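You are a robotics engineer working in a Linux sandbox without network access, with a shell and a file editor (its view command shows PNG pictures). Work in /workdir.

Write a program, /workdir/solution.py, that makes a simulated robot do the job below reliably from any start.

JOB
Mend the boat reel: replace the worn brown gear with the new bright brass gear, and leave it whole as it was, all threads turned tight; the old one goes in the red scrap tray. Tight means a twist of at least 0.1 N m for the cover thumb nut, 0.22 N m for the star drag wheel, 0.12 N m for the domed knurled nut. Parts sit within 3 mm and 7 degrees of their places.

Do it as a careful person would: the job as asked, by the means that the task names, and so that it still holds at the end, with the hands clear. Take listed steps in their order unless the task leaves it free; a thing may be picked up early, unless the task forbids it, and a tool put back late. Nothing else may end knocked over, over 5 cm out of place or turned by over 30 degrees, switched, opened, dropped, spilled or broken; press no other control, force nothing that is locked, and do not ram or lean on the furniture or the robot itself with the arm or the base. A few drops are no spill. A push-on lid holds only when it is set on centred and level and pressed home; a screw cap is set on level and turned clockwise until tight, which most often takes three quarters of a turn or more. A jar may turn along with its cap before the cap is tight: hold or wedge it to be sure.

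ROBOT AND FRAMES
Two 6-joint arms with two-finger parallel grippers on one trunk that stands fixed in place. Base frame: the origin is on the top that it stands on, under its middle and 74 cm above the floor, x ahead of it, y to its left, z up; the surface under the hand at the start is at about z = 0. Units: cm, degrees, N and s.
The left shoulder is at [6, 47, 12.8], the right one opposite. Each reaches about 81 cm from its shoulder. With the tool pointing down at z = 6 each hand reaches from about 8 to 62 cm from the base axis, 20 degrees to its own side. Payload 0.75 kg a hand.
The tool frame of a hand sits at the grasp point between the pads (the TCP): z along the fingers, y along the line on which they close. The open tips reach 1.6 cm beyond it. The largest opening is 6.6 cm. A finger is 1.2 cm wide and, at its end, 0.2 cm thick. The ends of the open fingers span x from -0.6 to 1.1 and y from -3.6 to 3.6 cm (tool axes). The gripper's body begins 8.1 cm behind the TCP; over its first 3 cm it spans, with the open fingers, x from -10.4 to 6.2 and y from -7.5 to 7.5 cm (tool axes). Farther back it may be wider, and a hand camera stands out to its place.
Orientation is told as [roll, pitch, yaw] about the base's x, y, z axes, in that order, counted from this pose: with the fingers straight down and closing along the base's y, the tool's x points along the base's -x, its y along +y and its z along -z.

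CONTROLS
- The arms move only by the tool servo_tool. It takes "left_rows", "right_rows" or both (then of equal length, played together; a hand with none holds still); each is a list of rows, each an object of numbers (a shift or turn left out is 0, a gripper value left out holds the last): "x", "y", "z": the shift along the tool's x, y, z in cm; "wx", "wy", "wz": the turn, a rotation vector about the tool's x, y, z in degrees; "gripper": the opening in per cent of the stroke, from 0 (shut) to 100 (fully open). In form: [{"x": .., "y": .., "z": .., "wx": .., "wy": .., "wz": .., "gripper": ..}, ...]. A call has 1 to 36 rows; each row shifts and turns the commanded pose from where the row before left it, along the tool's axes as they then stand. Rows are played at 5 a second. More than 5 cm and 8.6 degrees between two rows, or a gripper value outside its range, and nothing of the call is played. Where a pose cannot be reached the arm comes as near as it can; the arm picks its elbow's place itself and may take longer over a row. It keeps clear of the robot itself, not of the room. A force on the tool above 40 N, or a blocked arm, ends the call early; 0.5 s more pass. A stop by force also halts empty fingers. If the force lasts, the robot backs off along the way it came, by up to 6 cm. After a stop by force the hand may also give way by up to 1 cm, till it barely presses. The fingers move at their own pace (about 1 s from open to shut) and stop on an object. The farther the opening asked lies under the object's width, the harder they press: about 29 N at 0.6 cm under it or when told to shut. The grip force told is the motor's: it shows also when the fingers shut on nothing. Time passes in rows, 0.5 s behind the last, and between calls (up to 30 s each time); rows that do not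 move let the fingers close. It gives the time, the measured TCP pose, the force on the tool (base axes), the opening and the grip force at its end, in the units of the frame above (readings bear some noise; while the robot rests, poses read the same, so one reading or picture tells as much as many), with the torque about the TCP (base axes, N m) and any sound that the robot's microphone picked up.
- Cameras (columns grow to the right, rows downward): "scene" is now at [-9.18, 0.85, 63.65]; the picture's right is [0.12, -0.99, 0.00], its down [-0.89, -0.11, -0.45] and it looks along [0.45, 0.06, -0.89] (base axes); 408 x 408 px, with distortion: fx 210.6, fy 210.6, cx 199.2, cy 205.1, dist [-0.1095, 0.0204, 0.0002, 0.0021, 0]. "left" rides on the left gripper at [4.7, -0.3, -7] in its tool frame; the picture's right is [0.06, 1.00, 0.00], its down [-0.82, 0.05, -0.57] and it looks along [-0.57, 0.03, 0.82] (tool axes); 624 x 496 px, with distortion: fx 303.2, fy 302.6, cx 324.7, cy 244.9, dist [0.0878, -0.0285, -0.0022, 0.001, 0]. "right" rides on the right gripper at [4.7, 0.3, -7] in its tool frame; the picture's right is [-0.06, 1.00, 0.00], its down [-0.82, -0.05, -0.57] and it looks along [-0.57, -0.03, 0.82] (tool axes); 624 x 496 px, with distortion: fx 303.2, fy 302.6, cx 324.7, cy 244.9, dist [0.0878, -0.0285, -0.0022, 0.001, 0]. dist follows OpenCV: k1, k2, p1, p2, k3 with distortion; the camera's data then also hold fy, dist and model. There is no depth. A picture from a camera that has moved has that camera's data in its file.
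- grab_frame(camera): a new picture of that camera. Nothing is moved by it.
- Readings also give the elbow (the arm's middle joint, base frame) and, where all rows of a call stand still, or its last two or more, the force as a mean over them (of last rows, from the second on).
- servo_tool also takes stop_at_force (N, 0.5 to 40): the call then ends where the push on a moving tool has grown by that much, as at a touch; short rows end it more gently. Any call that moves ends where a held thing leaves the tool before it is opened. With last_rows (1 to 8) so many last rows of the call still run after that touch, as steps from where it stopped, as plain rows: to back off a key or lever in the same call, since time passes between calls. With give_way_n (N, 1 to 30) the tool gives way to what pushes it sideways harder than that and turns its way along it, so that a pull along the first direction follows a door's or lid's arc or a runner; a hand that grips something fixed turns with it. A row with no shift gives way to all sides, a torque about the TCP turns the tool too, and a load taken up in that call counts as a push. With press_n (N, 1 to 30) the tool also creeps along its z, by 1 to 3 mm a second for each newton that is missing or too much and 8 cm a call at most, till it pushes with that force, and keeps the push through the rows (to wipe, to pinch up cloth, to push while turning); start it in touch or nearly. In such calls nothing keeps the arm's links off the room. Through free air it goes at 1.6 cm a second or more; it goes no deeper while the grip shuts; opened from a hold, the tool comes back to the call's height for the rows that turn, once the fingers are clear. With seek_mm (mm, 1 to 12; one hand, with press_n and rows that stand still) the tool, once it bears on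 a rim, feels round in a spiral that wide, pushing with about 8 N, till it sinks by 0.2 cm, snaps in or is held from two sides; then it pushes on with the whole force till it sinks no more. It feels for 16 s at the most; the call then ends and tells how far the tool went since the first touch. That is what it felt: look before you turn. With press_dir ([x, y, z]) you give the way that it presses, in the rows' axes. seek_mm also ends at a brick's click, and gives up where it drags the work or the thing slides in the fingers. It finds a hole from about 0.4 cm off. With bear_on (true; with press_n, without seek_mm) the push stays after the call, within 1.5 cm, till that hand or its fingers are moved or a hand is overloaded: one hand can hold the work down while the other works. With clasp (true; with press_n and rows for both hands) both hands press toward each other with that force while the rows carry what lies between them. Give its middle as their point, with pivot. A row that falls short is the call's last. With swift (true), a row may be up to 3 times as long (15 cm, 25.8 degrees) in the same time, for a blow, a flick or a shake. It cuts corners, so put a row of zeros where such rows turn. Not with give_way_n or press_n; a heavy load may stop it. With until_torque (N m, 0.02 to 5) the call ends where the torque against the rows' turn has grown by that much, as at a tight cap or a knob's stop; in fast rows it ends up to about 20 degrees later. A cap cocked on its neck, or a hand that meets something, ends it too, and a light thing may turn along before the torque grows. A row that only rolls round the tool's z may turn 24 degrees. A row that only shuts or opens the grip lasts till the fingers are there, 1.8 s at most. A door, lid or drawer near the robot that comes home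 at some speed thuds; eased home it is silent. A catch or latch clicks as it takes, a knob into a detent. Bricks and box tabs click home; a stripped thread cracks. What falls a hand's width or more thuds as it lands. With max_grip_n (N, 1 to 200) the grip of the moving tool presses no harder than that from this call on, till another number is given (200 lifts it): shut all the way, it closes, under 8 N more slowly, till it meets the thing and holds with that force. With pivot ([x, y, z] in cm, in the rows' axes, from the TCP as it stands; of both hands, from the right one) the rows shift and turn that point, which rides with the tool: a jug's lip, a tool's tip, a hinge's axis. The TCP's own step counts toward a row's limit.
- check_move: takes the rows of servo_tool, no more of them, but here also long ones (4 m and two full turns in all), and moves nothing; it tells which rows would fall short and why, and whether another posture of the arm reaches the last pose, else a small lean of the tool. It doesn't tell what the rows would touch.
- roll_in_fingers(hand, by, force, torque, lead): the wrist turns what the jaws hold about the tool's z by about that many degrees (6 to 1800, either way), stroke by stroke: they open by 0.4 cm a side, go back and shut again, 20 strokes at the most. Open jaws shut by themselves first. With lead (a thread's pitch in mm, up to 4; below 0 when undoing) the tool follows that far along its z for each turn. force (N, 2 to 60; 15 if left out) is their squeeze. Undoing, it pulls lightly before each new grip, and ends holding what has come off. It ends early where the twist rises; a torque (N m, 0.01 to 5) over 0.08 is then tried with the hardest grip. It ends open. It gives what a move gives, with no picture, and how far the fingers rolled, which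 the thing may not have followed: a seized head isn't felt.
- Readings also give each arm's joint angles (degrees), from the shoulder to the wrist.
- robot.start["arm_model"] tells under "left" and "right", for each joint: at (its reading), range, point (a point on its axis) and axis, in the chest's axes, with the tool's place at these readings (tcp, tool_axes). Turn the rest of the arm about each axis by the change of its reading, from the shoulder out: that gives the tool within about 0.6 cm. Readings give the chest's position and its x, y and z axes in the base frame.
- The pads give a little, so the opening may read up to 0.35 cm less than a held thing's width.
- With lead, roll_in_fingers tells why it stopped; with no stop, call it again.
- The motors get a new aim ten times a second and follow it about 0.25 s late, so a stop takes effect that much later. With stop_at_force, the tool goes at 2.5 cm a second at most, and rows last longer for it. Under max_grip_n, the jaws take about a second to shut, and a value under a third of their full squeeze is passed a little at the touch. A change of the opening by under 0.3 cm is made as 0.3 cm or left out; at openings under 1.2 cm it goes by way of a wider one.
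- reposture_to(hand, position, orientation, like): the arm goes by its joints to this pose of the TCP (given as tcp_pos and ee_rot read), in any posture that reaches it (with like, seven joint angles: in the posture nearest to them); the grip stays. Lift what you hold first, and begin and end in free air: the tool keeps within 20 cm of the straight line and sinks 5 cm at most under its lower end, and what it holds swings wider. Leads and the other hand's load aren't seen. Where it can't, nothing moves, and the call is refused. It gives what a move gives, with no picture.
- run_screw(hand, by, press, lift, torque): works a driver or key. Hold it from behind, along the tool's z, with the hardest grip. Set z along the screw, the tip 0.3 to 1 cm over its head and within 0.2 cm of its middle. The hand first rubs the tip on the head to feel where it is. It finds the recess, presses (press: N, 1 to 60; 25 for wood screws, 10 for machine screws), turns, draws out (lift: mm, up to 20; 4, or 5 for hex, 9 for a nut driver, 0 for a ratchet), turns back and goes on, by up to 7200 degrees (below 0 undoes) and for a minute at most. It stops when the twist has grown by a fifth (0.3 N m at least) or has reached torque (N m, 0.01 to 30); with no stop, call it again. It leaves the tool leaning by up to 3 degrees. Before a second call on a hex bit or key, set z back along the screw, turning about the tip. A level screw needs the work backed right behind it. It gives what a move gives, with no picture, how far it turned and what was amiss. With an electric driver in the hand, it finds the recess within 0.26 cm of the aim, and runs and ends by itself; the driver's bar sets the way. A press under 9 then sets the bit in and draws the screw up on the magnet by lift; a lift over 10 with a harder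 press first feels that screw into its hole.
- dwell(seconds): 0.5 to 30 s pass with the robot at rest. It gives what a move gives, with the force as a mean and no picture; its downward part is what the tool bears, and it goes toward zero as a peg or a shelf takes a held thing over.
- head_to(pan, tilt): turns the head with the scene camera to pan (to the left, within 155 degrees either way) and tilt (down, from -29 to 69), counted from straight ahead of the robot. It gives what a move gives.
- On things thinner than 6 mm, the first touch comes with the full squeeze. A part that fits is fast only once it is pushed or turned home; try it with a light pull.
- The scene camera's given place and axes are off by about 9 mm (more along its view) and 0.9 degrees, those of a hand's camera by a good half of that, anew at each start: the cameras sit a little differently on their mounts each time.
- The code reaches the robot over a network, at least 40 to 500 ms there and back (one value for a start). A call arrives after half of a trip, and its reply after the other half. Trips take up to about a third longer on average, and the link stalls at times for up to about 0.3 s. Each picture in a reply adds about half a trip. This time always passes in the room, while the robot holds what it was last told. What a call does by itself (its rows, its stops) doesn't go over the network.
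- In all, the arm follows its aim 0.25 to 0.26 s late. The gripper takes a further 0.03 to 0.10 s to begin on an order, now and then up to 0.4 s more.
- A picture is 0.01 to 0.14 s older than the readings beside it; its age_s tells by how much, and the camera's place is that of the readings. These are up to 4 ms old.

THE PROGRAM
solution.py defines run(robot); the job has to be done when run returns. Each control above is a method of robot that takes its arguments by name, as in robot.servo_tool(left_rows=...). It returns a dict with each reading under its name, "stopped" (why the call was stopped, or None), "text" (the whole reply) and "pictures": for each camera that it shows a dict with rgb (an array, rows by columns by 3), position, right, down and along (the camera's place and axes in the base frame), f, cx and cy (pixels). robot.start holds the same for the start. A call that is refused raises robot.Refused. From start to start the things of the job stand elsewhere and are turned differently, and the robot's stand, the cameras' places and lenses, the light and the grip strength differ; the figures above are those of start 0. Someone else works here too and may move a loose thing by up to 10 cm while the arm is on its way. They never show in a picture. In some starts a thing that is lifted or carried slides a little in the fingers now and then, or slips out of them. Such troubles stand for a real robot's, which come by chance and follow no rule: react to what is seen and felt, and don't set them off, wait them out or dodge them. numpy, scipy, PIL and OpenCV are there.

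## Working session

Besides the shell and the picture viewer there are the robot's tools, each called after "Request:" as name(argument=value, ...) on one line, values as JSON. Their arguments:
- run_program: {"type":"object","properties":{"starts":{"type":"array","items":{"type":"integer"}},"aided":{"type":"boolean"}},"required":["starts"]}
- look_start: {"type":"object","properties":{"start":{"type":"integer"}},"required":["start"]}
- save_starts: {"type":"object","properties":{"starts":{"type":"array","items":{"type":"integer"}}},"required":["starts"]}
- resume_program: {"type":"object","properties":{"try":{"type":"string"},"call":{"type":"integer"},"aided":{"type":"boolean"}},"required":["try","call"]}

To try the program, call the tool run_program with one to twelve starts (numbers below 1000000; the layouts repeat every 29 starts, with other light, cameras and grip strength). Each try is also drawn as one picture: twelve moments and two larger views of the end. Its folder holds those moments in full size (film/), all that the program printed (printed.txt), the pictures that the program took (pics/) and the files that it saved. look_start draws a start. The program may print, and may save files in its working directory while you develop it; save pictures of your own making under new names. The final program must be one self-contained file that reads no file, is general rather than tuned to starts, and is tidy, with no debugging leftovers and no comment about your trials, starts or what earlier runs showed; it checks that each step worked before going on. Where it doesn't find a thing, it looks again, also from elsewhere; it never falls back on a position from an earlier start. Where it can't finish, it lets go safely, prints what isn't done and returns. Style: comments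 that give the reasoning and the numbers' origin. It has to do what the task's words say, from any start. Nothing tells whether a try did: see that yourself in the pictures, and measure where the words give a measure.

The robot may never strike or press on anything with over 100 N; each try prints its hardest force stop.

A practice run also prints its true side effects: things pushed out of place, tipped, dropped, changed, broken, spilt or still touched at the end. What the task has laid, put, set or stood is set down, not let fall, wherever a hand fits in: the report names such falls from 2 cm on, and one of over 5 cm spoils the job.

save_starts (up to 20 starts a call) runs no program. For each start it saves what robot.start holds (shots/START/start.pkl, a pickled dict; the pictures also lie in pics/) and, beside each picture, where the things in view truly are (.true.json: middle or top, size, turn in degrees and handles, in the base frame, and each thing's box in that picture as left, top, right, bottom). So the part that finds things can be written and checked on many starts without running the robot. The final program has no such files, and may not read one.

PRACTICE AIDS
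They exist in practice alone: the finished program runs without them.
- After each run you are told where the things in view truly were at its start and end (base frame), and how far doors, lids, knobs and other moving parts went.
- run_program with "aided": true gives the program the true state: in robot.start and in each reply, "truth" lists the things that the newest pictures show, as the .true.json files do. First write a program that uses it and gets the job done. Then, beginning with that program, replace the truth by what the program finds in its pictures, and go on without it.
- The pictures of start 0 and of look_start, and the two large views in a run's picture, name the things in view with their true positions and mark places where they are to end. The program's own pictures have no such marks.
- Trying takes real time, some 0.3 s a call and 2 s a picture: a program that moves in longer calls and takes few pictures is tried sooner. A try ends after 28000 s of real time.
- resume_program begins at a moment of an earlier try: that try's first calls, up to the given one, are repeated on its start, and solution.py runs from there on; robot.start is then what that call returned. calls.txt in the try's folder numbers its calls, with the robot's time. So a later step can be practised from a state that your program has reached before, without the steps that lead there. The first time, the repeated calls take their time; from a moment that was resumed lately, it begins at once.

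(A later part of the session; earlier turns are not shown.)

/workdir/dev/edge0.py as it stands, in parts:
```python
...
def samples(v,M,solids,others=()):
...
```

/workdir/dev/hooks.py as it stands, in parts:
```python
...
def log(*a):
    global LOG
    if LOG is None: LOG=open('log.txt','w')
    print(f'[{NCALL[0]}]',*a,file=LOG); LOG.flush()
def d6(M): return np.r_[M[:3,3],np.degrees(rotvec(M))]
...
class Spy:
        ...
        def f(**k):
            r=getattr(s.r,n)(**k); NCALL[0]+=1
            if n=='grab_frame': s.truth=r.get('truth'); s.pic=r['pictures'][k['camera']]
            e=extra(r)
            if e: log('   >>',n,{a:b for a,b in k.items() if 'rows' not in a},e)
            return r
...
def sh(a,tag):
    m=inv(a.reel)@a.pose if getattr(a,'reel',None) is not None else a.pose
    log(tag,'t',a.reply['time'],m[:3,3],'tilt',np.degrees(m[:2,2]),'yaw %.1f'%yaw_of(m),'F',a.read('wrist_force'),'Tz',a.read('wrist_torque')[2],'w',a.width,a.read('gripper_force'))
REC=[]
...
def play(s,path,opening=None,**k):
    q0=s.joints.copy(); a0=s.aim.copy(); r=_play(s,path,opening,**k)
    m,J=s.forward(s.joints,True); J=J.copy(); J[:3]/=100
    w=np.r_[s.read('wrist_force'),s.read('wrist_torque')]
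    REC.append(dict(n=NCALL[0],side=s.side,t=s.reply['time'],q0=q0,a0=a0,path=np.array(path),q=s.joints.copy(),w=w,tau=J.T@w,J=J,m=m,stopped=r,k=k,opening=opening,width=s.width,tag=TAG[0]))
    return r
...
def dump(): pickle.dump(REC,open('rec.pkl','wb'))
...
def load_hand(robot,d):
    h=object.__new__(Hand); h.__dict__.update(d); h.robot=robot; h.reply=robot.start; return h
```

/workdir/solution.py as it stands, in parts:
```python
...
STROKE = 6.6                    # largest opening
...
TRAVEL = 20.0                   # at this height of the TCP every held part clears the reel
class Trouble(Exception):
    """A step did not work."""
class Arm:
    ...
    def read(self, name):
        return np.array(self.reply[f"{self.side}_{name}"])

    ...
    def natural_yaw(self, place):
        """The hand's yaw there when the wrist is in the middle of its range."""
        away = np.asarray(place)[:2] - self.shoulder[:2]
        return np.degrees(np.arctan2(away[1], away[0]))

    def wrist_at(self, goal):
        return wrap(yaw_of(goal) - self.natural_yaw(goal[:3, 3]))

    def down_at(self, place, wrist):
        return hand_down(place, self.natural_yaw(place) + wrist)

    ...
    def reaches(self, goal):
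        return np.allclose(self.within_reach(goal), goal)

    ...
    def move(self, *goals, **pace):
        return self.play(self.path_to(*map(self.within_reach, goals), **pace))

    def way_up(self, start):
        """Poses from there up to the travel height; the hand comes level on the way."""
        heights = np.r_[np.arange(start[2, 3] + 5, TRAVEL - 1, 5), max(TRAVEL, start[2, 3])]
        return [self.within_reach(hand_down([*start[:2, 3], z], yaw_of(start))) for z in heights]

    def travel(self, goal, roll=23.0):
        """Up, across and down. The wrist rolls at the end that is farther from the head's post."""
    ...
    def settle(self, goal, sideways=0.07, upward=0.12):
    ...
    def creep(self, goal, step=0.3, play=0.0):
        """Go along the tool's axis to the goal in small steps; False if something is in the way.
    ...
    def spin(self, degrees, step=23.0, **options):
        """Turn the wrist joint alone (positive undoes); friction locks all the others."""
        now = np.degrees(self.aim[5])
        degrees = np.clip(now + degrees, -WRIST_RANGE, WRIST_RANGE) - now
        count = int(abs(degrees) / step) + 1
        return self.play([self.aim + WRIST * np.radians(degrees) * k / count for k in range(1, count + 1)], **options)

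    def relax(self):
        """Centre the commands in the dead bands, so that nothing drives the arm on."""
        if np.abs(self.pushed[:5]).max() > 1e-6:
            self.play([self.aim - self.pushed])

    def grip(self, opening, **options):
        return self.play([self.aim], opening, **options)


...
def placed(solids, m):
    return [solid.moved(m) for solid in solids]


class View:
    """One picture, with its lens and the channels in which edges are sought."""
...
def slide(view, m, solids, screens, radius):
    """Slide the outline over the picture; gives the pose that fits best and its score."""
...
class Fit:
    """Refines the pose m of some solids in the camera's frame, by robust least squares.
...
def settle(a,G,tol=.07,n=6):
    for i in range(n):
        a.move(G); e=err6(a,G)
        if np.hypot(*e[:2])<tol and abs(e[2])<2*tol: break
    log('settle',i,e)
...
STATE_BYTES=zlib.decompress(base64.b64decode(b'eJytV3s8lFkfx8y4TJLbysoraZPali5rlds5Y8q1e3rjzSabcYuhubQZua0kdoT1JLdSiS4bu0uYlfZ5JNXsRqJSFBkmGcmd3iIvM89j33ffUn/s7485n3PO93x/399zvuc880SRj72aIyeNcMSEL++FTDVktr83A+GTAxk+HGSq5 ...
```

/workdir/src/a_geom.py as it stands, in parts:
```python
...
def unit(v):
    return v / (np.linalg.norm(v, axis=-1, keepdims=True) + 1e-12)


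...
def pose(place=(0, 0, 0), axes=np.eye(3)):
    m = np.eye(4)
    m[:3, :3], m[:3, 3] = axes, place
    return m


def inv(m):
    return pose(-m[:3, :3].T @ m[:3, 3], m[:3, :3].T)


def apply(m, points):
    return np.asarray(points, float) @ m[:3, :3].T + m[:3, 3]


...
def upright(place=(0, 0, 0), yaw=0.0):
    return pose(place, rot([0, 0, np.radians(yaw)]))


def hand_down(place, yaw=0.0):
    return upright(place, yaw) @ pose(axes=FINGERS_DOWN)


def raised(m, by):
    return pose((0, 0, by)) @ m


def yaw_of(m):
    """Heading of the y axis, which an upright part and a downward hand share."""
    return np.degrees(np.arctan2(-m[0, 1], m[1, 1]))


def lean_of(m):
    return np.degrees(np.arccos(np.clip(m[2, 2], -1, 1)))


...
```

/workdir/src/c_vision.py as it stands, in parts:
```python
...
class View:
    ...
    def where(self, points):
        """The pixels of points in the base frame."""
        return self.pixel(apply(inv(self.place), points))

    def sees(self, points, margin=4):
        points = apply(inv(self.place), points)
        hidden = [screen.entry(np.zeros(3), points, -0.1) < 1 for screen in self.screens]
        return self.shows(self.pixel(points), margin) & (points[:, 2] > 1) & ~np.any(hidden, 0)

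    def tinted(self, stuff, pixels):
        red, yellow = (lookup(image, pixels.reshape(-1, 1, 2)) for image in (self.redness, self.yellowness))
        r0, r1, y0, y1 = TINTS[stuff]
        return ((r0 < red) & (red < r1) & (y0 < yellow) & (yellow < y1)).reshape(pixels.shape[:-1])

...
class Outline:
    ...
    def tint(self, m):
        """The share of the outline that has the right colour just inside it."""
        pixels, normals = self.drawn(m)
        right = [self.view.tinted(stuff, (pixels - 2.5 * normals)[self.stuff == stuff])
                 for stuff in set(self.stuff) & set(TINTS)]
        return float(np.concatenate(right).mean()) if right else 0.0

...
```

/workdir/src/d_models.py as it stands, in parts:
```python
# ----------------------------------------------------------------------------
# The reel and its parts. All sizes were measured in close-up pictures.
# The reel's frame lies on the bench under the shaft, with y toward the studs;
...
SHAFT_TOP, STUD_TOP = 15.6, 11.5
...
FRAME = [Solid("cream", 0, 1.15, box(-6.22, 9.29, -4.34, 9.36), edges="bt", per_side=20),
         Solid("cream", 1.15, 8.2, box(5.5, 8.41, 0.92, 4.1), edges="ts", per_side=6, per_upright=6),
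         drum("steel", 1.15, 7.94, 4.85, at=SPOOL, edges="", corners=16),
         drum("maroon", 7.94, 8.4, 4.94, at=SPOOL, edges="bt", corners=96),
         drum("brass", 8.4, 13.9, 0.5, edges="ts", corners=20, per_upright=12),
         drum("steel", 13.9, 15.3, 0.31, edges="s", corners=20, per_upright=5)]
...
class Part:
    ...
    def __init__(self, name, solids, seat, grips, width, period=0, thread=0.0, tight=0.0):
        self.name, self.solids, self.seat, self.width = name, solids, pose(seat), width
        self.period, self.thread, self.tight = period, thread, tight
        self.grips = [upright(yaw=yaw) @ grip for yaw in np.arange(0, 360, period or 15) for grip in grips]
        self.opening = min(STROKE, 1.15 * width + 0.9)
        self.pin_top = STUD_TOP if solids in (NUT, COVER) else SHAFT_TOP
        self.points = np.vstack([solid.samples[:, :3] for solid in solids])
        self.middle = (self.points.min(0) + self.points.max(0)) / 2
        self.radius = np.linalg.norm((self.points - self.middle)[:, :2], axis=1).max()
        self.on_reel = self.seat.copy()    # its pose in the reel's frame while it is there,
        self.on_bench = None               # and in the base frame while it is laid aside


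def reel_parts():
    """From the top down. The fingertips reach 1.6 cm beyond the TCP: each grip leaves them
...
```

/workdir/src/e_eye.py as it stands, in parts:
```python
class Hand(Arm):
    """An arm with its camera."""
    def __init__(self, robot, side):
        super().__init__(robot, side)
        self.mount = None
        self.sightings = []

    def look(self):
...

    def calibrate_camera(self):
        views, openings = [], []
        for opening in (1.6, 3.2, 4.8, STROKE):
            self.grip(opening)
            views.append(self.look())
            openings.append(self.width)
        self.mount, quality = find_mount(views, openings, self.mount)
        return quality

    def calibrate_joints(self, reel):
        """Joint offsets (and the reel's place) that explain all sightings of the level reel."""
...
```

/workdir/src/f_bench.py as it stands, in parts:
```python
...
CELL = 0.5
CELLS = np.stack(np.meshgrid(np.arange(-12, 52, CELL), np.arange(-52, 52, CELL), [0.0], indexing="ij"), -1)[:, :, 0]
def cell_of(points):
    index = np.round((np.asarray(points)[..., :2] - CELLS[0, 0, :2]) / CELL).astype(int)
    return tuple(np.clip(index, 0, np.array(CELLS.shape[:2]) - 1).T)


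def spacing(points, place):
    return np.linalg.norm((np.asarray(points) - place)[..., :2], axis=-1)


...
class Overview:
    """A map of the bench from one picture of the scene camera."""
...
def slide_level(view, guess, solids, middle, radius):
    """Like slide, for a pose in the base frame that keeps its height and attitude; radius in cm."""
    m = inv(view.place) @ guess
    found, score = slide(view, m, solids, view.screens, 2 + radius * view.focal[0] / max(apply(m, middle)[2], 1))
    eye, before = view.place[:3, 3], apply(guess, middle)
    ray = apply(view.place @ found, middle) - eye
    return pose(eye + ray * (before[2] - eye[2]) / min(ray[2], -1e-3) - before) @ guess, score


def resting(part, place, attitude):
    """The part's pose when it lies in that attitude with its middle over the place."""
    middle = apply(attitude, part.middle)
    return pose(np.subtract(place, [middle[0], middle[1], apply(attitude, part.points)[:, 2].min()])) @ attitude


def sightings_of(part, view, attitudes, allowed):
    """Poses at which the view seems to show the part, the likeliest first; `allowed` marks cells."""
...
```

View /workdir/m.png

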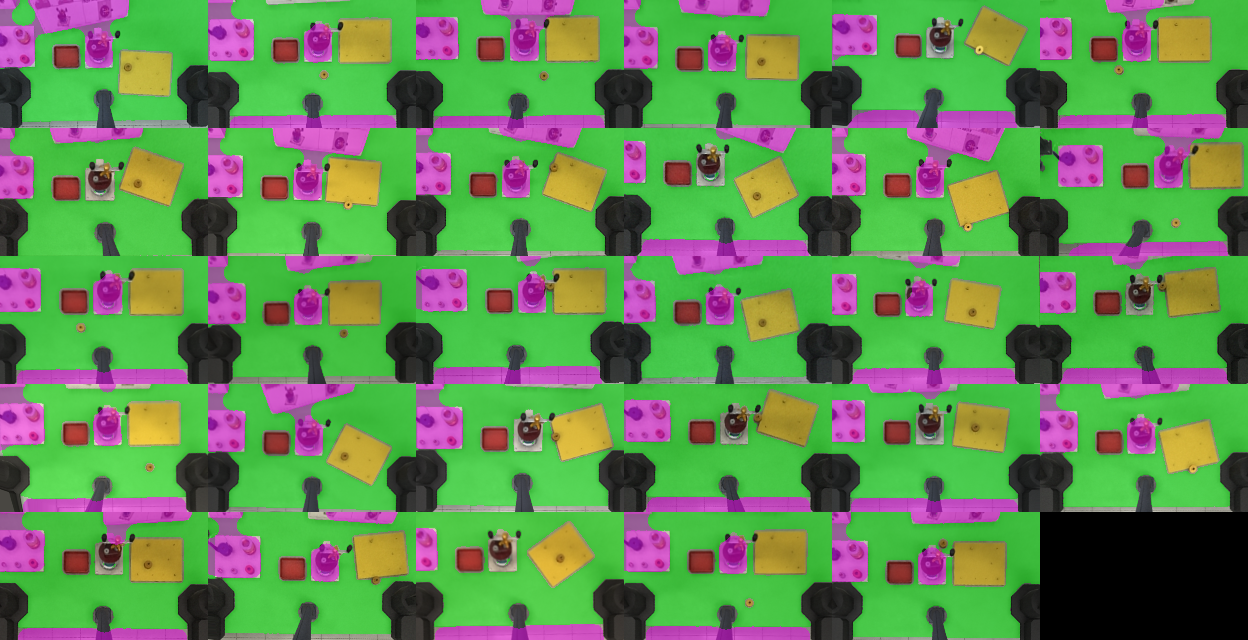

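```bash
cd /workdir && python3 - <<'E'
s=open('src/f_bench.py').read()
s=s.replace('''        m = inv(view.place) @ guess
        if score > 0.3 and allowed[cell_of(apply(guess, part.middle))]:''','''        m, middle = inv(view.place) @ guess, apply(guess, part.middle)
        if score > 0.3 and allowed[cell_of(middle)] and view.sees(middle[None])[0]:''')
open('src/f_bench.py','w').write(s)
s=open('src/d_models.py').read()
s=s.replace('''        self.on_reel = self.seat.copy()    # its pose in the reel's frame while it is there,
        self.on_bench = None               # and in the base frame while it is laid aside
''','''        self.is_at("reel", self.seat)

    def is_at(self, where, m):
        """Its pose is kept in the frame of the "reel" or the "hand"; in the base frame when it
        is on the "bench", and when it is "lost" (then it tells where it was last)."""
        self.where, self.pose = where, m
''')
open('src/d_models.py','w').write(s)
s=open('src/e_eye.py').read()
s=s.replace('''        self.mount = None
        self.sightings = []
''','''        self.mount = None       # the camera's pose on the hand
        self.reel = None        # the reel's pose, as this arm's readings have it
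        self.sightings = []
''')
s=s.replace('''    def calibrate_camera''','''    def holds(self, part):
        return abs(self.width - part.width) < 0.4

    def close_on(self, part):
        self.relax()
        for _ in range(3):      # a call ends early when the part shifts into the grip
            if not self.play([self.aim] * 3, 0):
                break
        if not self.holds(part):
            raise Trouble(f"the fingers did not get hold of the {part.name}")

    def calibrate_camera''')
open('src/e_eye.py','w').write(s)
s=open('src/a_geom.py').read()
s=s.replace('''def yaw_of(m):''','''def backed(m, by):
    return m @ pose((0, 0, -by))


def yaw_of(m):''')
open('src/a_geom.py','w').write(s)
E
cat > src/g_job.py <<'E'

# ----------------------------------------------------------------------------
# The job
# ----------------------------------------------------------------------------

SWEEP = 160.0       # a stroke takes the wrist from this angle to its opposite
PITCH = 0.1         # of all the threads


def hand_points(opening):
    """The underside of fingers, camera and body, in the tool's frame."""
    fingers = [(x, side * (opening / 2 + y), z) for side in (1, -1) for xs, y, z in
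               (((-0.3, 1), 0.2, 1.6), ((-0.6, 1.2), 0.8, 0), ((-1.3, 1.7), 1.7, -2), ((-2.6, 3.1), 4, -4.2)) for x in xs]
    camera = [(x, y, -5) for x in (3, 7.5) for y in (-2.3, 2.3)]
    body = [(x, y, -8.1) for x in np.linspace(-10.4, 6.2, 7) for y in np.linspace(-7.5, 7.5, 7)]
    return np.array(fingers + camera + body)


class Job:
    def __init__(self, robot):
        self.robot = robot
        self.hands = [Hand(robot, "left"), Hand(robot, "right")]
        self.hand = None
        self.parts = reel_parts()
        *self.stack, self.worn, self.new = self.parts
        self.new.is_at("lost", None)
        self.reel = self.overview = self.tray = None
        self.scene_error = pose()
        self.false_leads = []

    # ---- getting one's bearings

    def reel_solids(self, without=None):
        return FRAME + [solid for part in self.parts if part.where == "reel" and part is not without
                        for solid in placed(part.solids, part.pose)]

    def stand_aside(self, hand):
        """Out of the other arm's way and the scene camera's view, and above the leaflets."""
        goal = hand_down((28, 40 * hand.sign, 32))
        if spacing(hand.pose[:3, 3], goal[:3, 3]) > 3:
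            hand.travel(goal)

    def survey(self, pan=0, tilt=65):
        for hand in self.hands:
            self.stand_aside(hand)
        self.robot.head_to(pan=pan, tilt=tilt)
        view = View(self.robot.grab_frame(camera="scene")["pictures"]["scene"])
        view.place = self.scene_error @ view.place
        self.overview = Overview(view)
        return self.overview

    def surveys(self):
        for pan, tilt in ((0, 65), (20, 55), (-20, 55)):
            yield self.survey(pan, tilt)

    def find_reel(self):
        for overview in self.surveys():
            self.reel = overview.reel(self.reel_solids())
            if self.reel is not None:
                break
        else:
            raise Trouble("the reel is not to be seen")
        self.hands.sort(key=lambda hand: spacing(hand.shoulder, self.reel[:3, 3]) - 2.5 * hand.sign)
        self.use(self.hands[0])
        self.scene_error = self.hand.reel @ inv(self.reel)
        self.reel = self.hand.reel
        overview.view.place = self.scene_error @ overview.view.place
        self.overview = Overview(overview.view)

    def use(self, hand):
        for other in self.hands:
            if other is not hand:
                self.stand_aside(other)
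        self.hand = hand
        if hand.reel is None:
            self.calibrate(hand)

    def calibrate(self, hand):
        """The readings are degrees off, so each arm first studies its fingers and the reel."""
        reel = self.reel
        inward = unit((hand.shoulder - reel[:3, 3]) * [1, 1, 0])

        def go(back, height, wrist):
            hand.move(hand.down_at(reel[:3, 3] + back * inward + [0, 0, height], wrist * hand.sign))

        for wrist in (0, -90, 90):
            go(22, 24, wrist)
            quality = hand.calibrate_camera()
            log('cam', hand.side, quality, d6(hand.mount))  #D
            if quality > 0.7:
                break
        for back, height, wrist in ((16, 20.5, 0), (7, 23, 50), (0, 21, -60), (12, 20, -25), (0, 21, -15), (3, 21, 100)):
            go(back, height, wrist)
            view = hand.look()
            m, solids = inv(view.place) @ reel, self.reel_solids()
            fit = Fit(view, slide(view, m, solids, view.screens, 60)[0], solids, view.screens, m, np.array([2, 2, 2, 4, 4, 4]))
            if fit.quality > 0.55:
                hand.sightings.append((hand.joints, fit.m, fit.firmness))
                reel = hand.calibrate_joints(reel)
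            log('calib', view.name, round(fit.quality, 2), d6(inv(m @ pose([0,0,14])) @ fit.m @ pose([0,0,14])), np.degrees(hand.offsets), d6(reel)[[0,1,5]])  #D
            if len(hand.sightings) == 5:
                break
        if len(hand.sightings) < 3:
            raise Trouble(f"the {hand.side} camera does not make out the reel")
        hand.reel = reel

    # ---- close looks

    def look(self):
        """A picture from the hand at work; it also tells how a held part lies in the fingers."""
        hand = self.hand
        view = hand.look()
        for part in self.parts:
            if part.where == "hand":
                if not hand.holds(part):
                    raise Trouble(f"the {part.name} has slipped")
                m, doubt = inv(hand.mount) @ part.pose, np.array([0.25, 0.25, 0.2, 3, 3, 3])
                fit = Fit(view, m, part.solids, view.screens, m, doubt)
                if fit.quality < 0.65:
                    starts = [slide(view, pose((0, 0, depth)) @ m, part.solids, view.screens, 30)[0] for depth in (0, 0.3, 0.6)]
                    fit = max([fit] + [Fit(view, start, part.solids, view.screens, start, 2 * doubt) for start in starts],
                              key=lambda f: f.quality + 0.08 * (f is fit))
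                log('inhand', view.name, part.name, round(fit.quality, 2), d6(inv(m) @ fit.m))  #D
                if fit.quality > 0.3:
                    part.pose = hand.mount @ fit.m
                view.screens += placed(part.solids, fit.m)
        return view

    def see_reel(self):
        """Renew the reel's pose: what is left of the arm's errors changes with its posture."""
        view, solids = self.look(), self.reel_solids()
        m = inv(view.place) @ self.hand.reel
        fit = Fit(view, slide(view, m, solids, view.screens, 8)[0], solids, view.screens, m, np.array([0.2, 0.2, 0.2, 0.5, 0.5, 0.5]))
        log('reel', view.name, round(fit.quality, 2), d6(inv(m @ pose([0,0,14])) @ fit.m @ pose([0,0,14])))  #D
        if fit.quality > 0.55:
            self.hand.reel = view.place @ fit.m
        return view

    def see_on_pin(self, part, view):
        """Is the part on its pin? If so, its pose there is renewed."""
        reel = inv(view.place) @ self.hand.reel
        screens = view.screens + placed(self.reel_solids(part), reel)
        turns = np.arange(0, part.period, 12) if 0 < part.period < 360 else [0]
        guesses = [reel @ part.seat @ upright((0, 0, z), yaw) for z in (0, 0.4, 0.8, 1.4) for yaw in turns]
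        guesses.sort(key=lambda m: -slide(view, m, part.solids, screens, 2)[1])
        fits = [Fit(view, m, part.solids, screens, m, np.array([0.04, 0.04, 0.4, 3, 3, 10])) for m in guesses[:4]]
        fit = max(fits, key=lambda f: f.quality)
        log('onpin', view.name, part.name, round(fit.quality, 2), d6(inv(reel @ part.seat) @ fit.m), truth(self, part))  #D
        if fit.quality > 0.45:
            part.is_at("reel", inv(reel) @ fit.m)
        return fit.quality > 0.45

    def see_on_bench(self, part, radius):
        """Is the part within that many cm of where it is thought to be? If so, its pose is renewed."""
        view = self.look()
        view.screens += placed(self.reel_solids(), inv(view.place) @ self.hand.reel)
        m = inv(view.place) @ slide_level(view, part.pose, part.solids, part.middle, radius)[0]
        fit = Fit(view, m, part.solids, view.screens, m, np.array([1, 1, 0.15, 1, 1, 15]))
        free = Fit(view, m, part.solids, view.screens, m, np.array([1, 1, 0.7, 15, 15, 15]), (9, 7, 5, 4, 3, 2, 2))
        log('onbench', view.name, part.name, round(fit.quality, 2), round(free.quality, 2), d6(view.place @ fit.m), d6(inv(fit.m) @ free.m), truth(self, part))  #D
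        if free.quality > fit.quality + 0.06:
            fit = free
        if fit.quality < 0.5 or fit.outline.tint(fit.m) < 0.6:
            return False
        part.pose = view.place @ fit.m
        return True

    def search(self, part):
        """Look for a lost part: on its pin, round where it was last, then all over the bench."""
        allowed = ~self.overview.foreign | (spacing(CELLS, self.reel[:3, 3]) < 15)
        known = [(apply(p.pose, p.middle), min(p.radius, 3)) for p in self.parts if p.where == "bench"]
        for place, radius in known + [(place, 1.5) for p, place in self.false_leads if p is part]:
            allowed &= spacing(CELLS, place) > radius + 0.5
        attitudes = [upright(yaw=yaw) for yaw in np.arange(0, part.period or 1, 15)]

        def views():
            if part.pose is not None:
                last = part.pose[:3, 3]
                for wrist in (0, 120, -120):
                    self.hand.grip(STROKE)
                    self.hand.travel(self.hand.down_at([*last[:2], TRAVEL], wrist))
                    view = self.look()
                    if spacing(last, self.reel[:3, 3]) < 8 and self.see_on_pin(part, view):
                        return
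                    yield view, spacing(CELLS, last) < 16
            for overview in self.surveys():
                yield overview.view, True

        for view, region in views():
            view.screens += placed(self.reel_solids(), inv(view.place) @ self.reel)
            found = sightings_of(part, view, attitudes, allowed & region)
            log('search', part.name, getattr(view, 'name', 'scene'), [(round(float(s), 2), m[:3, 3]) for s, m in found[:1]], truth(self, part))  #D
            if found and found[0][0] > 0.55:
                part.is_at("bench", found[0][1])
                return
        if part.where == "lost":
            raise Trouble(f"the {part.name} is nowhere to be seen")

    # ---- choosing places and grips

    def free_spot(self, part, hands):
        """Bare bench that these hands reach, with room for the part, the fingers and the hand."""
        room = cv2.distanceTransform(self.overview.bare.astype(np.uint8), cv2.DIST_L2, 5) * CELL
        for other in self.parts:
            if other.where == "bench":
                for point in apply(other.pose, other.points[::6]):
                    room = np.minimum(room, spacing(CELLS, point) - 0.7)
        # The hand's body sweeps 10.4 cm round its axis; the leaflet stands behind the reel.
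        shaft = self.reel[:3, 3]
        margins = [room - max(part.radius, 2.6), spacing(CELLS, 0) - 13, spacing(CELLS, shaft) - 12,
                   shaft[0] + 7 - CELLS[..., 0], np.full(room.shape, 1.3)]
        for hand in hands:
            margins += [spacing(CELLS, hand.shoulder) - 17, 56.5 - spacing(CELLS, hand.shoulder)]
        merit = np.min(margins, 0) - 0.01 * spacing(CELLS, shaft) - 0.05 * room
        log('spot', part.name, CELLS.reshape(-1, 3)[merit.argmax()], np.min(margins, 0).ravel()[merit.argmax()])  #D
        return CELLS.reshape(-1, 3)[merit.argmax()]

    def obstacles(self, part):
        """What stands round a part on the bench, as upright cylinders: x, y, top, radius."""
        rows = [(0, 0, 70, 3), (0, 0, 1, 5.3)] + [(*hand.shoulder[:2], 25, 9) for hand in self.hands]
        points = [apply(self.reel, solid.samples[::3, :3]) for solid in self.reel_solids()]
        points += [apply(p.pose, p.points[::3]) for p in self.parts if p.where == "bench" and p is not part]
        away = spacing(CELLS, apply(part.pose, part.middle))
        points.append(CELLS[~self.overview.bare & (away > part.radius + 1) & (away < 6)] + [0, 0, 0.8])
        points = np.vstack(points)
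        return np.vstack([rows, np.c_[points, np.full(len(points), 0.4)]])

    def best_grip(self, part):
        hand, things, points = self.hand, self.obstacles(part), hand_points(part.opening)
        lying = upright(part.pose[:3, 3], yaw_of(part.pose)) if lean_of(part.pose) < 7 else part.pose

        def cost(grip):
            goal = lying @ grip
            at = apply(goal, points)[:, None]
            gaps = np.maximum(spacing(at, things[:, :3]) - things[:, 3], at[..., 2] - things[:, 2]).min(1)
            awkward = part.period == 360 and abs(hand.wrist_at(hand.reel @ part.seat @ grip)) > 120
            return ((np.maximum(1.5 - gaps, 0) ** 2).sum() + (hand.wrist_at(goal) / SWEEP) ** 2 + 2 * awkward
                    + 100 * (abs(hand.wrist_at(goal)) > SWEEP))
        return lying @ min(part.grips, key=cost)

    def grip_on_reel(self, part, wrist=0.0):
        """The grip on a part that sits on its pin, with the wrist as near to that angle as it can be."""
        hand = self.hand
        level = hand.reel @ upright([*part.seat[:2, 3], part.pose[2, 3]], yaw_of(part.pose))
        if not part.period:
            return hand.down_at((level @ part.grips[0])[:3, 3], wrist)
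        return min((level @ grip for grip in part.grips),
                   key=lambda goal: abs(hand.wrist_at(goal) - wrist) + 360 * (abs(hand.wrist_at(goal)) > SWEEP + 4))

    def hands_for(self, place, height):
        return [hand for hand in self.hands if hand.reaches(hand.down_at([*place[:2], height], 0))]

    # ---- at the bench

    def pick_up(self, part):
        hand = self.hand
        hand.grip(STROKE)
        hand.travel(backed(self.best_grip(part), 7))
        for radius in (3, 1.5, 1.5):
            before = part.pose
            if not self.see_on_bench(part, radius):
                self.false_leads.append((part, apply(before, part.middle)))
                part.is_at("lost", before)
                raise Trouble(f"the {part.name} is not where it was")
            goal = self.best_grip(part)
            if radius < 3 and spacing(before[:3, 3], part.pose[:3, 3]) < 0.4:
                break
            hand.move(backed(goal, 3.6))
        hand.grip(part.opening)
        hand.move(backed(goal, 3), backed(goal, 1.8))
        if not hand.creep(goal, 0.5) and np.linalg.norm(hand.pose[:3, 3] - goal[:3, 3]) > 0.4:
            raise Trouble(f"the fingers do not get down round the {part.name}")
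        hand.settle(goal, 0.12, 0.2)
        hand.close_on(part)
        held = inv(hand.pose) @ part.pose
        part.is_at("hand", pose((0, -held[1, 3], 0)) @ held)
        self.false_leads = []
        log('picked', part.name, hand.width, d6(inv(goal) @ hand.pose))  #D
        hand.move(backed(hand.pose, 1.5), step=0.5)

    def fetch(self, part, hands):
        """Get the part into one of these hands; the other one brings it nearer if need be."""
        if part.where == "bench":
            able = self.hands_for(part.pose[:3, 3], 7) or [min(self.hands, key=lambda h: spacing(h.shoulder, part.pose[:3, 3]))]
            self.use(next((hand for hand in able if hand in hands), able[0]))
            self.pick_up(part)
        if self.hand not in hands:
            self.lay_aside(part, self.hands)
            self.use(hands[0])
            self.pick_up(part)

    def lay_down(self, part, spot, ground):
        """Set the held part down, if a last look shows nothing but that ground at the spot."""
        hand = self.hand
        yaw = hand.natural_yaw(spot) + np.clip(hand.wrist, -60, 60) - yaw_of(inv(part.pose))
        lying = resting(part, spot, upright(yaw=yaw))
        lying[2, 3] = spot[2]
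        hand.travel(raised(lying @ inv(part.pose), 9), roll=12)
        view = self.look()
        cells = CELLS[spacing(CELLS, spot) < min(part.radius + 1.5, 4)] + [0, 0, spot[2]]
        cells = cells[view.sees(cells)]
        log('ground', view.name, len(cells), len(cells) and view.tinted(ground, view.where(cells)).mean())  #D
        if len(cells) and view.tinted(ground, view.where(cells)).mean() < 0.85:
            return False
        goal = lying @ inv(part.pose)
        hand.move(raised(goal, 4), raised(goal, 1.8), step=1.5)
        if not hand.holds(part):
            raise Trouble(f"the {part.name} has slipped")
        hand.creep(raised(goal, -0.1), 0.4)
        hand.relax()
        released = hand.pose @ part.pose
        part.is_at("bench", upright([*released[:2, 3], spot[2]], yaw_of(released)))
        hand.grip(part.opening)
        hand.move(raised(hand.pose, 1.5), raised(hand.pose, 4), step=1)
        log('laid', part.name, d6(released))  #D
        if not self.see_on_bench(part, 1.5):
            part.is_at("lost", part.pose)
            raise Trouble(f"the {part.name} does not lie where it was put")
        return True

    def lay_aside(self, part, hands):
        if not self.lay_down(part, self.free_spot(part, hands), "bench"):
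            self.survey()
            raise Trouble(f"something lies where the {part.name} was to go")

    # ---- at the reel

    def reach_round(self, part, wrist=0.0):
        """Bring the open fingers down round a part on the reel, after a look at it."""
        hand = self.hand
        hand.grip(STROKE if part.period else part.opening)
        hand.travel(raised(self.grip_on_reel(part, wrist), 3.5))
        if not self.see_on_pin(part, self.see_reel()):
            part.is_at("lost", hand.reel @ part.seat)
            raise Trouble(f"the {part.name} is not on the reel")
        goal = self.grip_on_reel(part, hand.wrist_at(hand.pose))
        hand.grip(part.opening)
        hand.move(raised(goal, 2))
        if not hand.creep(goal, 0.45) and hand.pose[2, 3] > goal[2, 3] + 0.35:
            raise Trouble(f"the fingers do not get down round the {part.name}")
        hand.settle(goal)

    def regrip(self, part, wrist, squeeze=True):
        """Let go, swing the wrist back and take hold again. Without a squeeze the fingers just
        stand between the star's arms, centred, so that the wrist alone can turn it."""
        hand = self.hand
        goal = self.grip_on_reel(part, wrist)
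        hand.grip(4.8 if part.period else part.opening)
        if part.period:
            hand.creep(raised(self.grip_on_reel(part, hand.wrist), 1.4), 0.5)
            hand.move(raised(goal, 1.5))
            hand.settle(raised(goal, 1.3), 0.1, 0.3)
            if not hand.creep(goal, 0.4) and hand.pose[2, 3] > goal[2, 3] + 0.35:
                raise Trouble(f"the fingers do not get between the arms of the {part.name}")
            if not squeeze:
                goal[:2, 3] = apply(hand.reel, part.pose[:3, 3] * [0, 0, 1] + [0, 0, 1.6])[:2]
        else:
            hand.spin(wrist - hand.wrist_at(hand.pose))
        hand.settle(goal, 0.08, 0.15)
        if squeeze or not part.period:
            hand.close_on(part)
        hand.relax()

    def turn(self, part, degrees, step, **options):
        """Turn the part on its thread; gives the angle turned and whether the twist ended it."""
        hand = self.hand
        before = hand.wrist
        stopped = hand.spin(degrees, step, **options)
        turned = hand.wrist - before
        part.pose = part.pose @ upright((0, 0, PITCH * turned / 360), turned)
        part.pose[2, 3] = np.clip(part.pose[2, 3], part.seat[2, 3], part.seat[2, 3] + part.thread)
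        log('turn', part.name, round(turned), options, 'Tz', hand.read('wrist_torque')[2], 'w', hand.width, (inv(hand.reel @ part.seat) @ hand.pose)[:3, 3], peek(self, part))  #D
        return turned, bool(stopped and "torque" in stopped)

    def unscrew(self, part):
        """Undo it by its thread's length, then in smaller strokes until it can be lifted."""
        hand = self.hand
        hand.close_on(part)
        left = (part.seat[2, 3] + part.thread - part.pose[2, 3]) / PITCH * 360
        left -= self.turn(part, 36, 6)[0]
        for _ in range(20):
            self.regrip(part, -SWEEP, squeeze=False)
            stroke = 288 if part.period else 2 * SWEEP
            left -= self.turn(part, stroke if left > 0 else stroke / 2, 15 if part.period else 23)[0]
            if left < -30:
                if part.period:
                    hand.settle(self.grip_on_reel(part, hand.wrist))
                    hand.close_on(part)
                if self.lift(part, part.pose[2, 3] + 0.7):
                    return
        raise Trouble(f"the {part.name} does not come off its thread")

    def lift(self, part, height):
        """Draw the gripped part up its pin; False if it stays behind."""
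        hand = self.hand
        on_reel = part.pose if part.where == "reel" else inv(hand.reel) @ hand.pose @ part.pose
        held = inv(hand.pose) @ hand.reel @ on_reel
        goal = hand_down(hand.pose[:3, 3] + [0, 0, height - on_reel[2, 3]], yaw_of(hand.pose))
        lifted = hand.creep(goal, 0.5, play=0.1) and hand.holds(part)
        log('lift', part.name, lifted, hand.width, hand.read('wrist_force'))  #D
        if lifted:
            part.is_at("hand", held)
        return lifted

    def take_off(self, part):
        self.reach_round(part, -SWEEP / 2 if part.thread else 0)
        if part.thread:
            self.unscrew(part)
        else:
            self.hand.close_on(part)
        if not self.lift(part, (STUD_TOP if part.seat[0, 3] else SHAFT_TOP) + 0.5):
            raise Trouble(f"the {part.name} does not come off")

    def put_on(self, part):
        """Lower the held part onto its pin, as far as its seat or the start of its thread."""
        hand = self.hand
        wrist = SWEEP / 2 if part.thread else 0
        yaw = min(np.arange(0, 360, part.period or 5),
                  key=lambda yaw: abs(hand.wrist_at(hand.reel @ part.seat @ upright(yaw=yaw) @ inv(part.pose)) - wrist))
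        rest = part.seat[2, 3] + part.thread

        def over(height, shift=(0, 0)):
            return hand.reel @ upright([*(part.seat[:2, 3] + shift), height], yaw) @ inv(part.pose)

        def reached():
            return inv(hand.reel) @ hand.pose @ part.pose

        hand.travel(over(SHAFT_TOP + 1.2), roll=12)
        self.see_reel()
        for shift in ((0, 0), (0, 0), (0.12, 0), (-0.12, 0), (0, 0.12), (0, -0.12)):
            if abs(reached()[2, 3] - part.pin_top - 1) > 0.6:
                hand.creep(over(part.pin_top + 0.8), 0.6)
                self.see_reel()
            hand.creep(over(part.pin_top + 0.35, shift))
            hand.settle(over(part.pin_top + 0.25, shift), 0.05, 0.2)
            log('over', part.name, reached()[:3, 3] - part.seat[:3, 3])  #D
            if hand.creep(over(max(part.pin_top - 0.6, rest - 0.1), shift), 0.2):
                hand.creep(over(rest - 0.05), 0.35, play=0.08)
            log('lowered', part.name, d6(inv(part.seat) @ reached()), hand.read('wrist_force'), peek(self, part))  #D
            if not hand.holds(part):
                raise Trouble(f"the {part.name} has slipped")
            if reached()[2, 3] < rest + (0.17 if part.thread else 0.3):
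                hand.relax()
                part.is_at("reel", upright([*part.seat[:2, 3], rest], yaw_of(reached())))
                return
        raise Trouble(f"the {part.name} does not go onto its pin")

    def screw_on(self, part):
        """Run it down in long strokes until it meets its seat, then tighten it slowly."""
        total = 0
        for _ in range(12):
            self.regrip(part, SWEEP, squeeze=False)
            turned, met = self.turn(part, -288 if part.period else -2 * SWEEP, 15 if part.period else 23, until_torque=0.08)
            total -= turned
            if met:
                break
        log('ran down', part.name, round(total))  #D
        for twist in TWISTS(part):
            self.regrip(part, 30)
            self.turn(part, -40, 2, until_torque=twist)

    def withdraw(self, part):
        hand = self.hand
        hand.grip(part.opening)
        hand.move(raised(hand.pose, 1.5), raised(self.grip_on_reel(part, hand.wrist), 3.5), step=0.7)

    # ---- the steps; each goes on from wherever its part now is

    def remove(self, part):
        if part.where == "reel":
            self.use(self.hands[0])
            self.take_off(part)
        if part.where == "hand":
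            self.lay_aside(part, [self.hand])

    def scrap(self, part):
        if self.tray is None:
            self.tray = next((tray for tray in map(Overview.tray, self.surveys()) if tray is not None), None)
            log('tray', self.tray)  #D
        if self.tray is None:
            raise Trouble("the scrap tray is not to be seen")
        hands = self.hands_for(self.tray, 7)
        if part.where == "reel":
            self.use(next((hand for hand in self.hands_for(self.reel[:3, 3], TRAVEL) if hand in hands), self.hands[0]))
            self.take_off(part)
        self.fetch(part, hands)
        if not self.lay_down(part, self.tray, "red"):
            self.tray = None
            raise Trouble("the scrap tray is not where it was")

    def mount(self, part):
        if part.where == "reel":
            self.reach_round(part, 0)
        else:
            self.fetch(part, self.hands_for(self.reel[:3, 3], TRAVEL) if part is self.new else self.hands[:1])
            self.put_on(part)
        if part.thread:
            self.screw_on(part)
        self.withdraw(part)
        if not self.see_on_pin(part, self.see_reel()):
            part.is_at("lost", self.reel @ part.seat)
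            raise Trouble(f"the {part.name} is not on the reel")

    def recover(self, part):
        """After a mishap: see whether the part is still held, and get the hand clear."""
        hand = self.hand
        if part.where == "hand" and not hand.holds(part):
            part.is_at("lost", hand.pose @ part.pose)
        if part.where != "hand" and hand.width > 0.5:
            hand.grip(max(hand.width, part.opening))
        hand.move(raised(hand.pose, 1.5), *hand.way_up(hand.pose), step=1)

    def do(self, step, part, tries=8):
        for left in range(tries)[::-1]:
            try:
                if part.where == "lost":
                    self.search(part)
                return step(part)
            except Trouble as trouble:
                log('TROUBLE', trouble)  #D
                self.recover(part)
                if not left:
                    raise

    def plan(self):
        return ([(self.remove, part) for part in self.stack] + [(self.scrap, self.worn), (self.mount, self.new)]
                + [(self.mount, part) for part in self.stack[::-1]])
E
cat > mk.sh <<'E'
#!/bin/bash
cd /workdir; cat src/[a-g]_*.py dev/hooks.py "$@" > solution.py; python3 -m py_compile solution.py
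E
cat >> dev/hooks.py <<'E'
KEYS={'domed nut':'domed','handle':'twin','star drag wheel':'star','spacer sleeve':'sleeve','far thumb nut':'thumb','near thumb nut':'thumb','cover':'case','worn gear':'worn','new gear':'bright'}
def truth(job,part): return 'TRUE '+' '.join(f"{t['centre']} y{t['yaw']:.0f} t{t['tilt']}" for t in job.robot.truth or [] if 'centre' in t and KEYS[part.name] in t['name'])
PEEK=[False]
def peek(job,part):
    if not PEEK[0]: return ''
    return job.hand.look().name+' '+truth(job,part)
def TWISTS(part): return [1.5*part.tight]*2
def save_job(job,k):
    H=[{a:b for a,b in h.__dict__.items() if a not in('robot','reply')} for h in job.hands]
    o=job.overview
    pickle.dump(dict(H=H,hand=job.hands.index(job.hand),parts=[(p.where,p.pose) for p in job.parts],reel=job.reel,tray=job.tray,err=job.scene_error,bare=o.bare,foreign=o.foreign,k=k,n=NCALL[0]),open(f'state_{k}.pkl','wb')); log('CHECKPOINT',k,'t',job.hand.reply['time']); dump()
def load_job(robot,S):
    job=Job(robot); job.hands=[load_hand(robot,h) for h in S['H']]; job.hand=job.hands[S['hand']]; NCALL[0]=S['n']
    for p,x in zip(job.parts,S['parts']): p.is_at(*x)
    job.reel,job.tray,job.scene_error=S['reel'],S['tray'],S['err']; job.overview=object.__new__(Overview); job.overview.bare,job.overview.foreign=S['bare'],S['foreign']; return job
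E
cat > dev/main.py <<'E'
LAST=99
def run(robot):
    robot=Spy(robot)
    if 'STATE_BYTES' in globals(): S=pickle.loads(STATE_BYTES); job=load_job(robot,S); k0=S['k']
    else: job=Job(robot); job.find_reel(); k0=0
    try:
        for k,(step,part) in list(enumerate(job.plan()))[k0:LAST]:
            save_job(job,k); log('STEP',step.__name__,part.name); job.do(step,part)
        save_job(job,k+1); job.stand_aside(job.hand); log('DONE'); print('DONE')
    except Trouble as t: log('GAVE UP',t); print('GAVE UP',t)
    finally: dump()
E
./mk.sh dev/main.py; cat >> solution.py <<'E'
PEEK[0]=True
def TWISTS(part): return [x*part.tight for x in (1,1.5,2,2.3)]
E
```

```text
(no output)
```

Request:
run_program(starts=[0,1], aided=true)

```text
start 0: the program ran to its end; ended at 1129 s after 769 calls; force stops 0; side effects: none; picture: runs/029_start0/film.png
truly, at the start (base frame, cm): bright brass gear middle [15.8, -12.1, 1.6], turned -44.0 degrees; gear case cover middle [22.0, 1.0, 9.9], turned -90.0 degrees; twin knob handle middle [22.0, -0.3, 15.6], turned -90.0 degrees; cover thumb nut middle [24.1, 3.8, 11.3], turned -90.0 degrees; cover thumb nut middle [19.9, 3.8, 11.3], turned -90.0 degrees; star drag wheel middle [22.0, -0.5, 13.2], turned -90.0 degrees; domed knurled nut middle [22.0, -0.3, 15.3], turned -90.0 degrees; red scrap tray top [21.3, 18.0, 0.4], turned -90.0 degrees; leaflet middle [46.6, 9.9, 13.3], turned -79.0 degrees; red scrap tray middle [21.3, 18.0, 1.1], turned -90.0 degrees; surf reel spool middle [30.8, 38.8, 3.0], turned -90.0 degrees; yellow parts board middle [12.9, -20.7, 0.9], turned -94.0 degrees; clutch hood middle [20.3, 38.5, 1.7], turned -90.0 degrees; white parts board middle [27.2, 45.0, 0.8], turned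 -90.0 degrees; roller clutch middle [19.8, 46.2, 1.6], turned -90.0 degrees; surf reel rotor middle [30.6, 50.5, 3.7], turned -90.0 degrees
truly, at the end (base frame, cm): bright brass gear middle [15.8, -12.1, 1.6], turned -44.0 degrees; gear case cover middle [-3.8, 21.8, 1.5], turned -128.0 degrees; white spacer sleeve middle [13.7, 26.7, 1.2], turned -84.0 degrees; twin knob handle middle [8.2, 17.6, 1.7], turned -101.0 degrees; cover thumb nut middle [3.7, 21.1, 0.7], turned -108.0 degrees; cover thumb nut middle [22.3, 29.4, 0.7], turned 47.0 degrees; star drag wheel middle [1.7, 14.9, 0.5], turned 107.0 degrees; domed knurled nut middle [12.2, 8.8, 0.8], turned 10.0 degrees; worn brown gear middle [20.9, 18.1, 1.2], turned -78.0 degrees; red scrap tray top [21.3, 18.0, 0.4], turned -90.0 degrees; surf reel spool middle [30.8, 38.8, 3.0], turned -90.0 degrees; clutch hood middle [20.3, 38.5, 1.7], turned -90.0 degrees; surf reel rotor middle [30.6, 50.5, 3.7], turned -90.0 degrees; white parts board middle [27.2, 45.0, 0.8], turned -90.0 degrees; roller clutch middle [19.8, 46.2, 1.6], turned -90.0 degrees; pinion bearing middle [19.8, 52.8, 1.6], turned -90.0 degrees
GAVE UP the new gear is nowhere to be seen

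start 1: the program ran to its end; ended at 1386 s after 1187 calls; force stops 1, the hardest at 44 N; side effects: none; picture: runs/029_start1/film.png
truly, at the start (base frame, cm): bright brass gear middle [14.5, -5.7, 0.8], turned -176.0 degrees; gear case cover middle [27.0, -4.0, 9.9], turned -90.0 degrees; twin knob handle middle [27.0, -5.3, 15.6], turned -90.0 degrees; cover thumb nut middle [29.1, -1.2, 11.3], turned -90.0 degrees; cover thumb nut middle [24.9, -1.2, 11.3], turned -90.0 degrees; star drag wheel middle [27.0, -5.5, 13.2], turned -90.0 degrees; domed knurled nut middle [27.0, -5.3, 15.3], turned -90.0 degrees; red scrap tray top [26.3, 13.0, 0.4], turned -90.0 degrees; red scrap tray middle [26.3, 13.0, 1.1], turned -90.0 degrees; yellow parts board middle [31.2, -26.0, 0.9], turned -90.0 degrees; surf reel spool middle [35.8, 33.8, 3.0], turned -90.0 degrees; clutch hood middle [25.3, 33.5, 1.7], turned -90.0 degrees; leaflet middle [60.2, 1.9, 13.3], turned -88.0 degrees; white parts board middle [32.2, 40.0, 0.8], turned -90.0 degrees; roller clutch middle [24.8, 41.2, 1.6], turned -90.0 degrees
truly, at the end (base frame, cm): bright brass gear middle [14.5, -5.7, 0.8], turned -176.0 degrees; gear case cover middle [27.0, -4.0, 9.9], turned -90.0 degrees; twin knob handle middle [27.0, -5.3, 15.5], turned -91.0 degrees; cover thumb nut middle [29.1, -1.2, 11.3], turned -90.0 degrees; cover thumb nut middle [24.9, -1.2, 11.3], turned -90.0 degrees; star drag wheel middle [27.0, -5.5, 13.2], turned -90.0 degrees; domed knurled nut middle [27.0, -5.3, 15.3], turned -115.0 degrees; red scrap tray top [26.3, 13.0, 0.4], turned -90.0 degrees; red scrap tray middle [26.3, 13.0, 1.1], turned -90.0 degrees; yellow parts board middle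 [31.2, -26.0, 0.9], turned -90.0 degrees; surf reel spool middle [35.8, 33.8, 3.0], turned -90.0 degrees; surf reel rotor middle [35.6, 45.5, 3.7], turned -90.0 degrees; roller clutch middle [24.8, 41.2, 1.6], turned -90.0 degrees; clutch hood middle [25.3, 33.5, 1.7], turned -90.0 degrees; pinion bearing middle [24.8, 47.8, 1.6], turned -90.0 degrees; white parts board middle [32.2, 40.0, 0.8], turned -90.0 degrees
GAVE UP the domed nut does not come off its thread
```

```bash
cd /workdir; for d in runs/029_start*; do echo $d; wc -l $d/log.txt; grep -e TROUBLE -e STEP -e GAVE -e DONE $d/log.txt | cut -c1-130 | head -40; done
```

```text
runs/029_start0
187 runs/029_start0/log.txt
[23] STEP remove domed nut
[124] STEP remove handle
[165] STEP remove star drag wheel
[312] STEP remove spacer sleeve
[354] STEP remove far thumb nut
[428] STEP remove near thumb nut
[508] STEP remove cover
[564] STEP scrap worn gear
[616] STEP mount new gear
[641] TROUBLE the new gear is not where it was
[659] TROUBLE the new gear is nowhere to be seen
[677] TROUBLE the new gear is nowhere to be seen
[695] TROUBLE the new gear is nowhere to be seen
[713] TROUBLE the new gear is nowhere to be seen
[731] TROUBLE the new gear is nowhere to be seen
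[749] TROUBLE the new gear is nowhere to be seen
[767] TROUBLE the new gear is nowhere to be seen
[769] GAVE UP the new gear is nowhere to be seen
runs/029_start1
202 runs/029_start1/log.txt
[23] STEP remove domed nut
[160] TROUBLE the domed nut does not come off its thread
[304] TROUBLE the domed nut does not come off its thread
[444] TROUBLE the domed nut does not come off its thread
[577] TROUBLE the domed nut does not come off its thread
[704] TROUBLE the domed nut does not come off its thread
[830] TROUBLE the domed nut does not come off its thread
[992] TROUBLE the domed nut does not come off its thread
[1185] TROUBLE the domed nut does not come off its thread
[1187] GAVE UP the domed nut does not come off its thread
```

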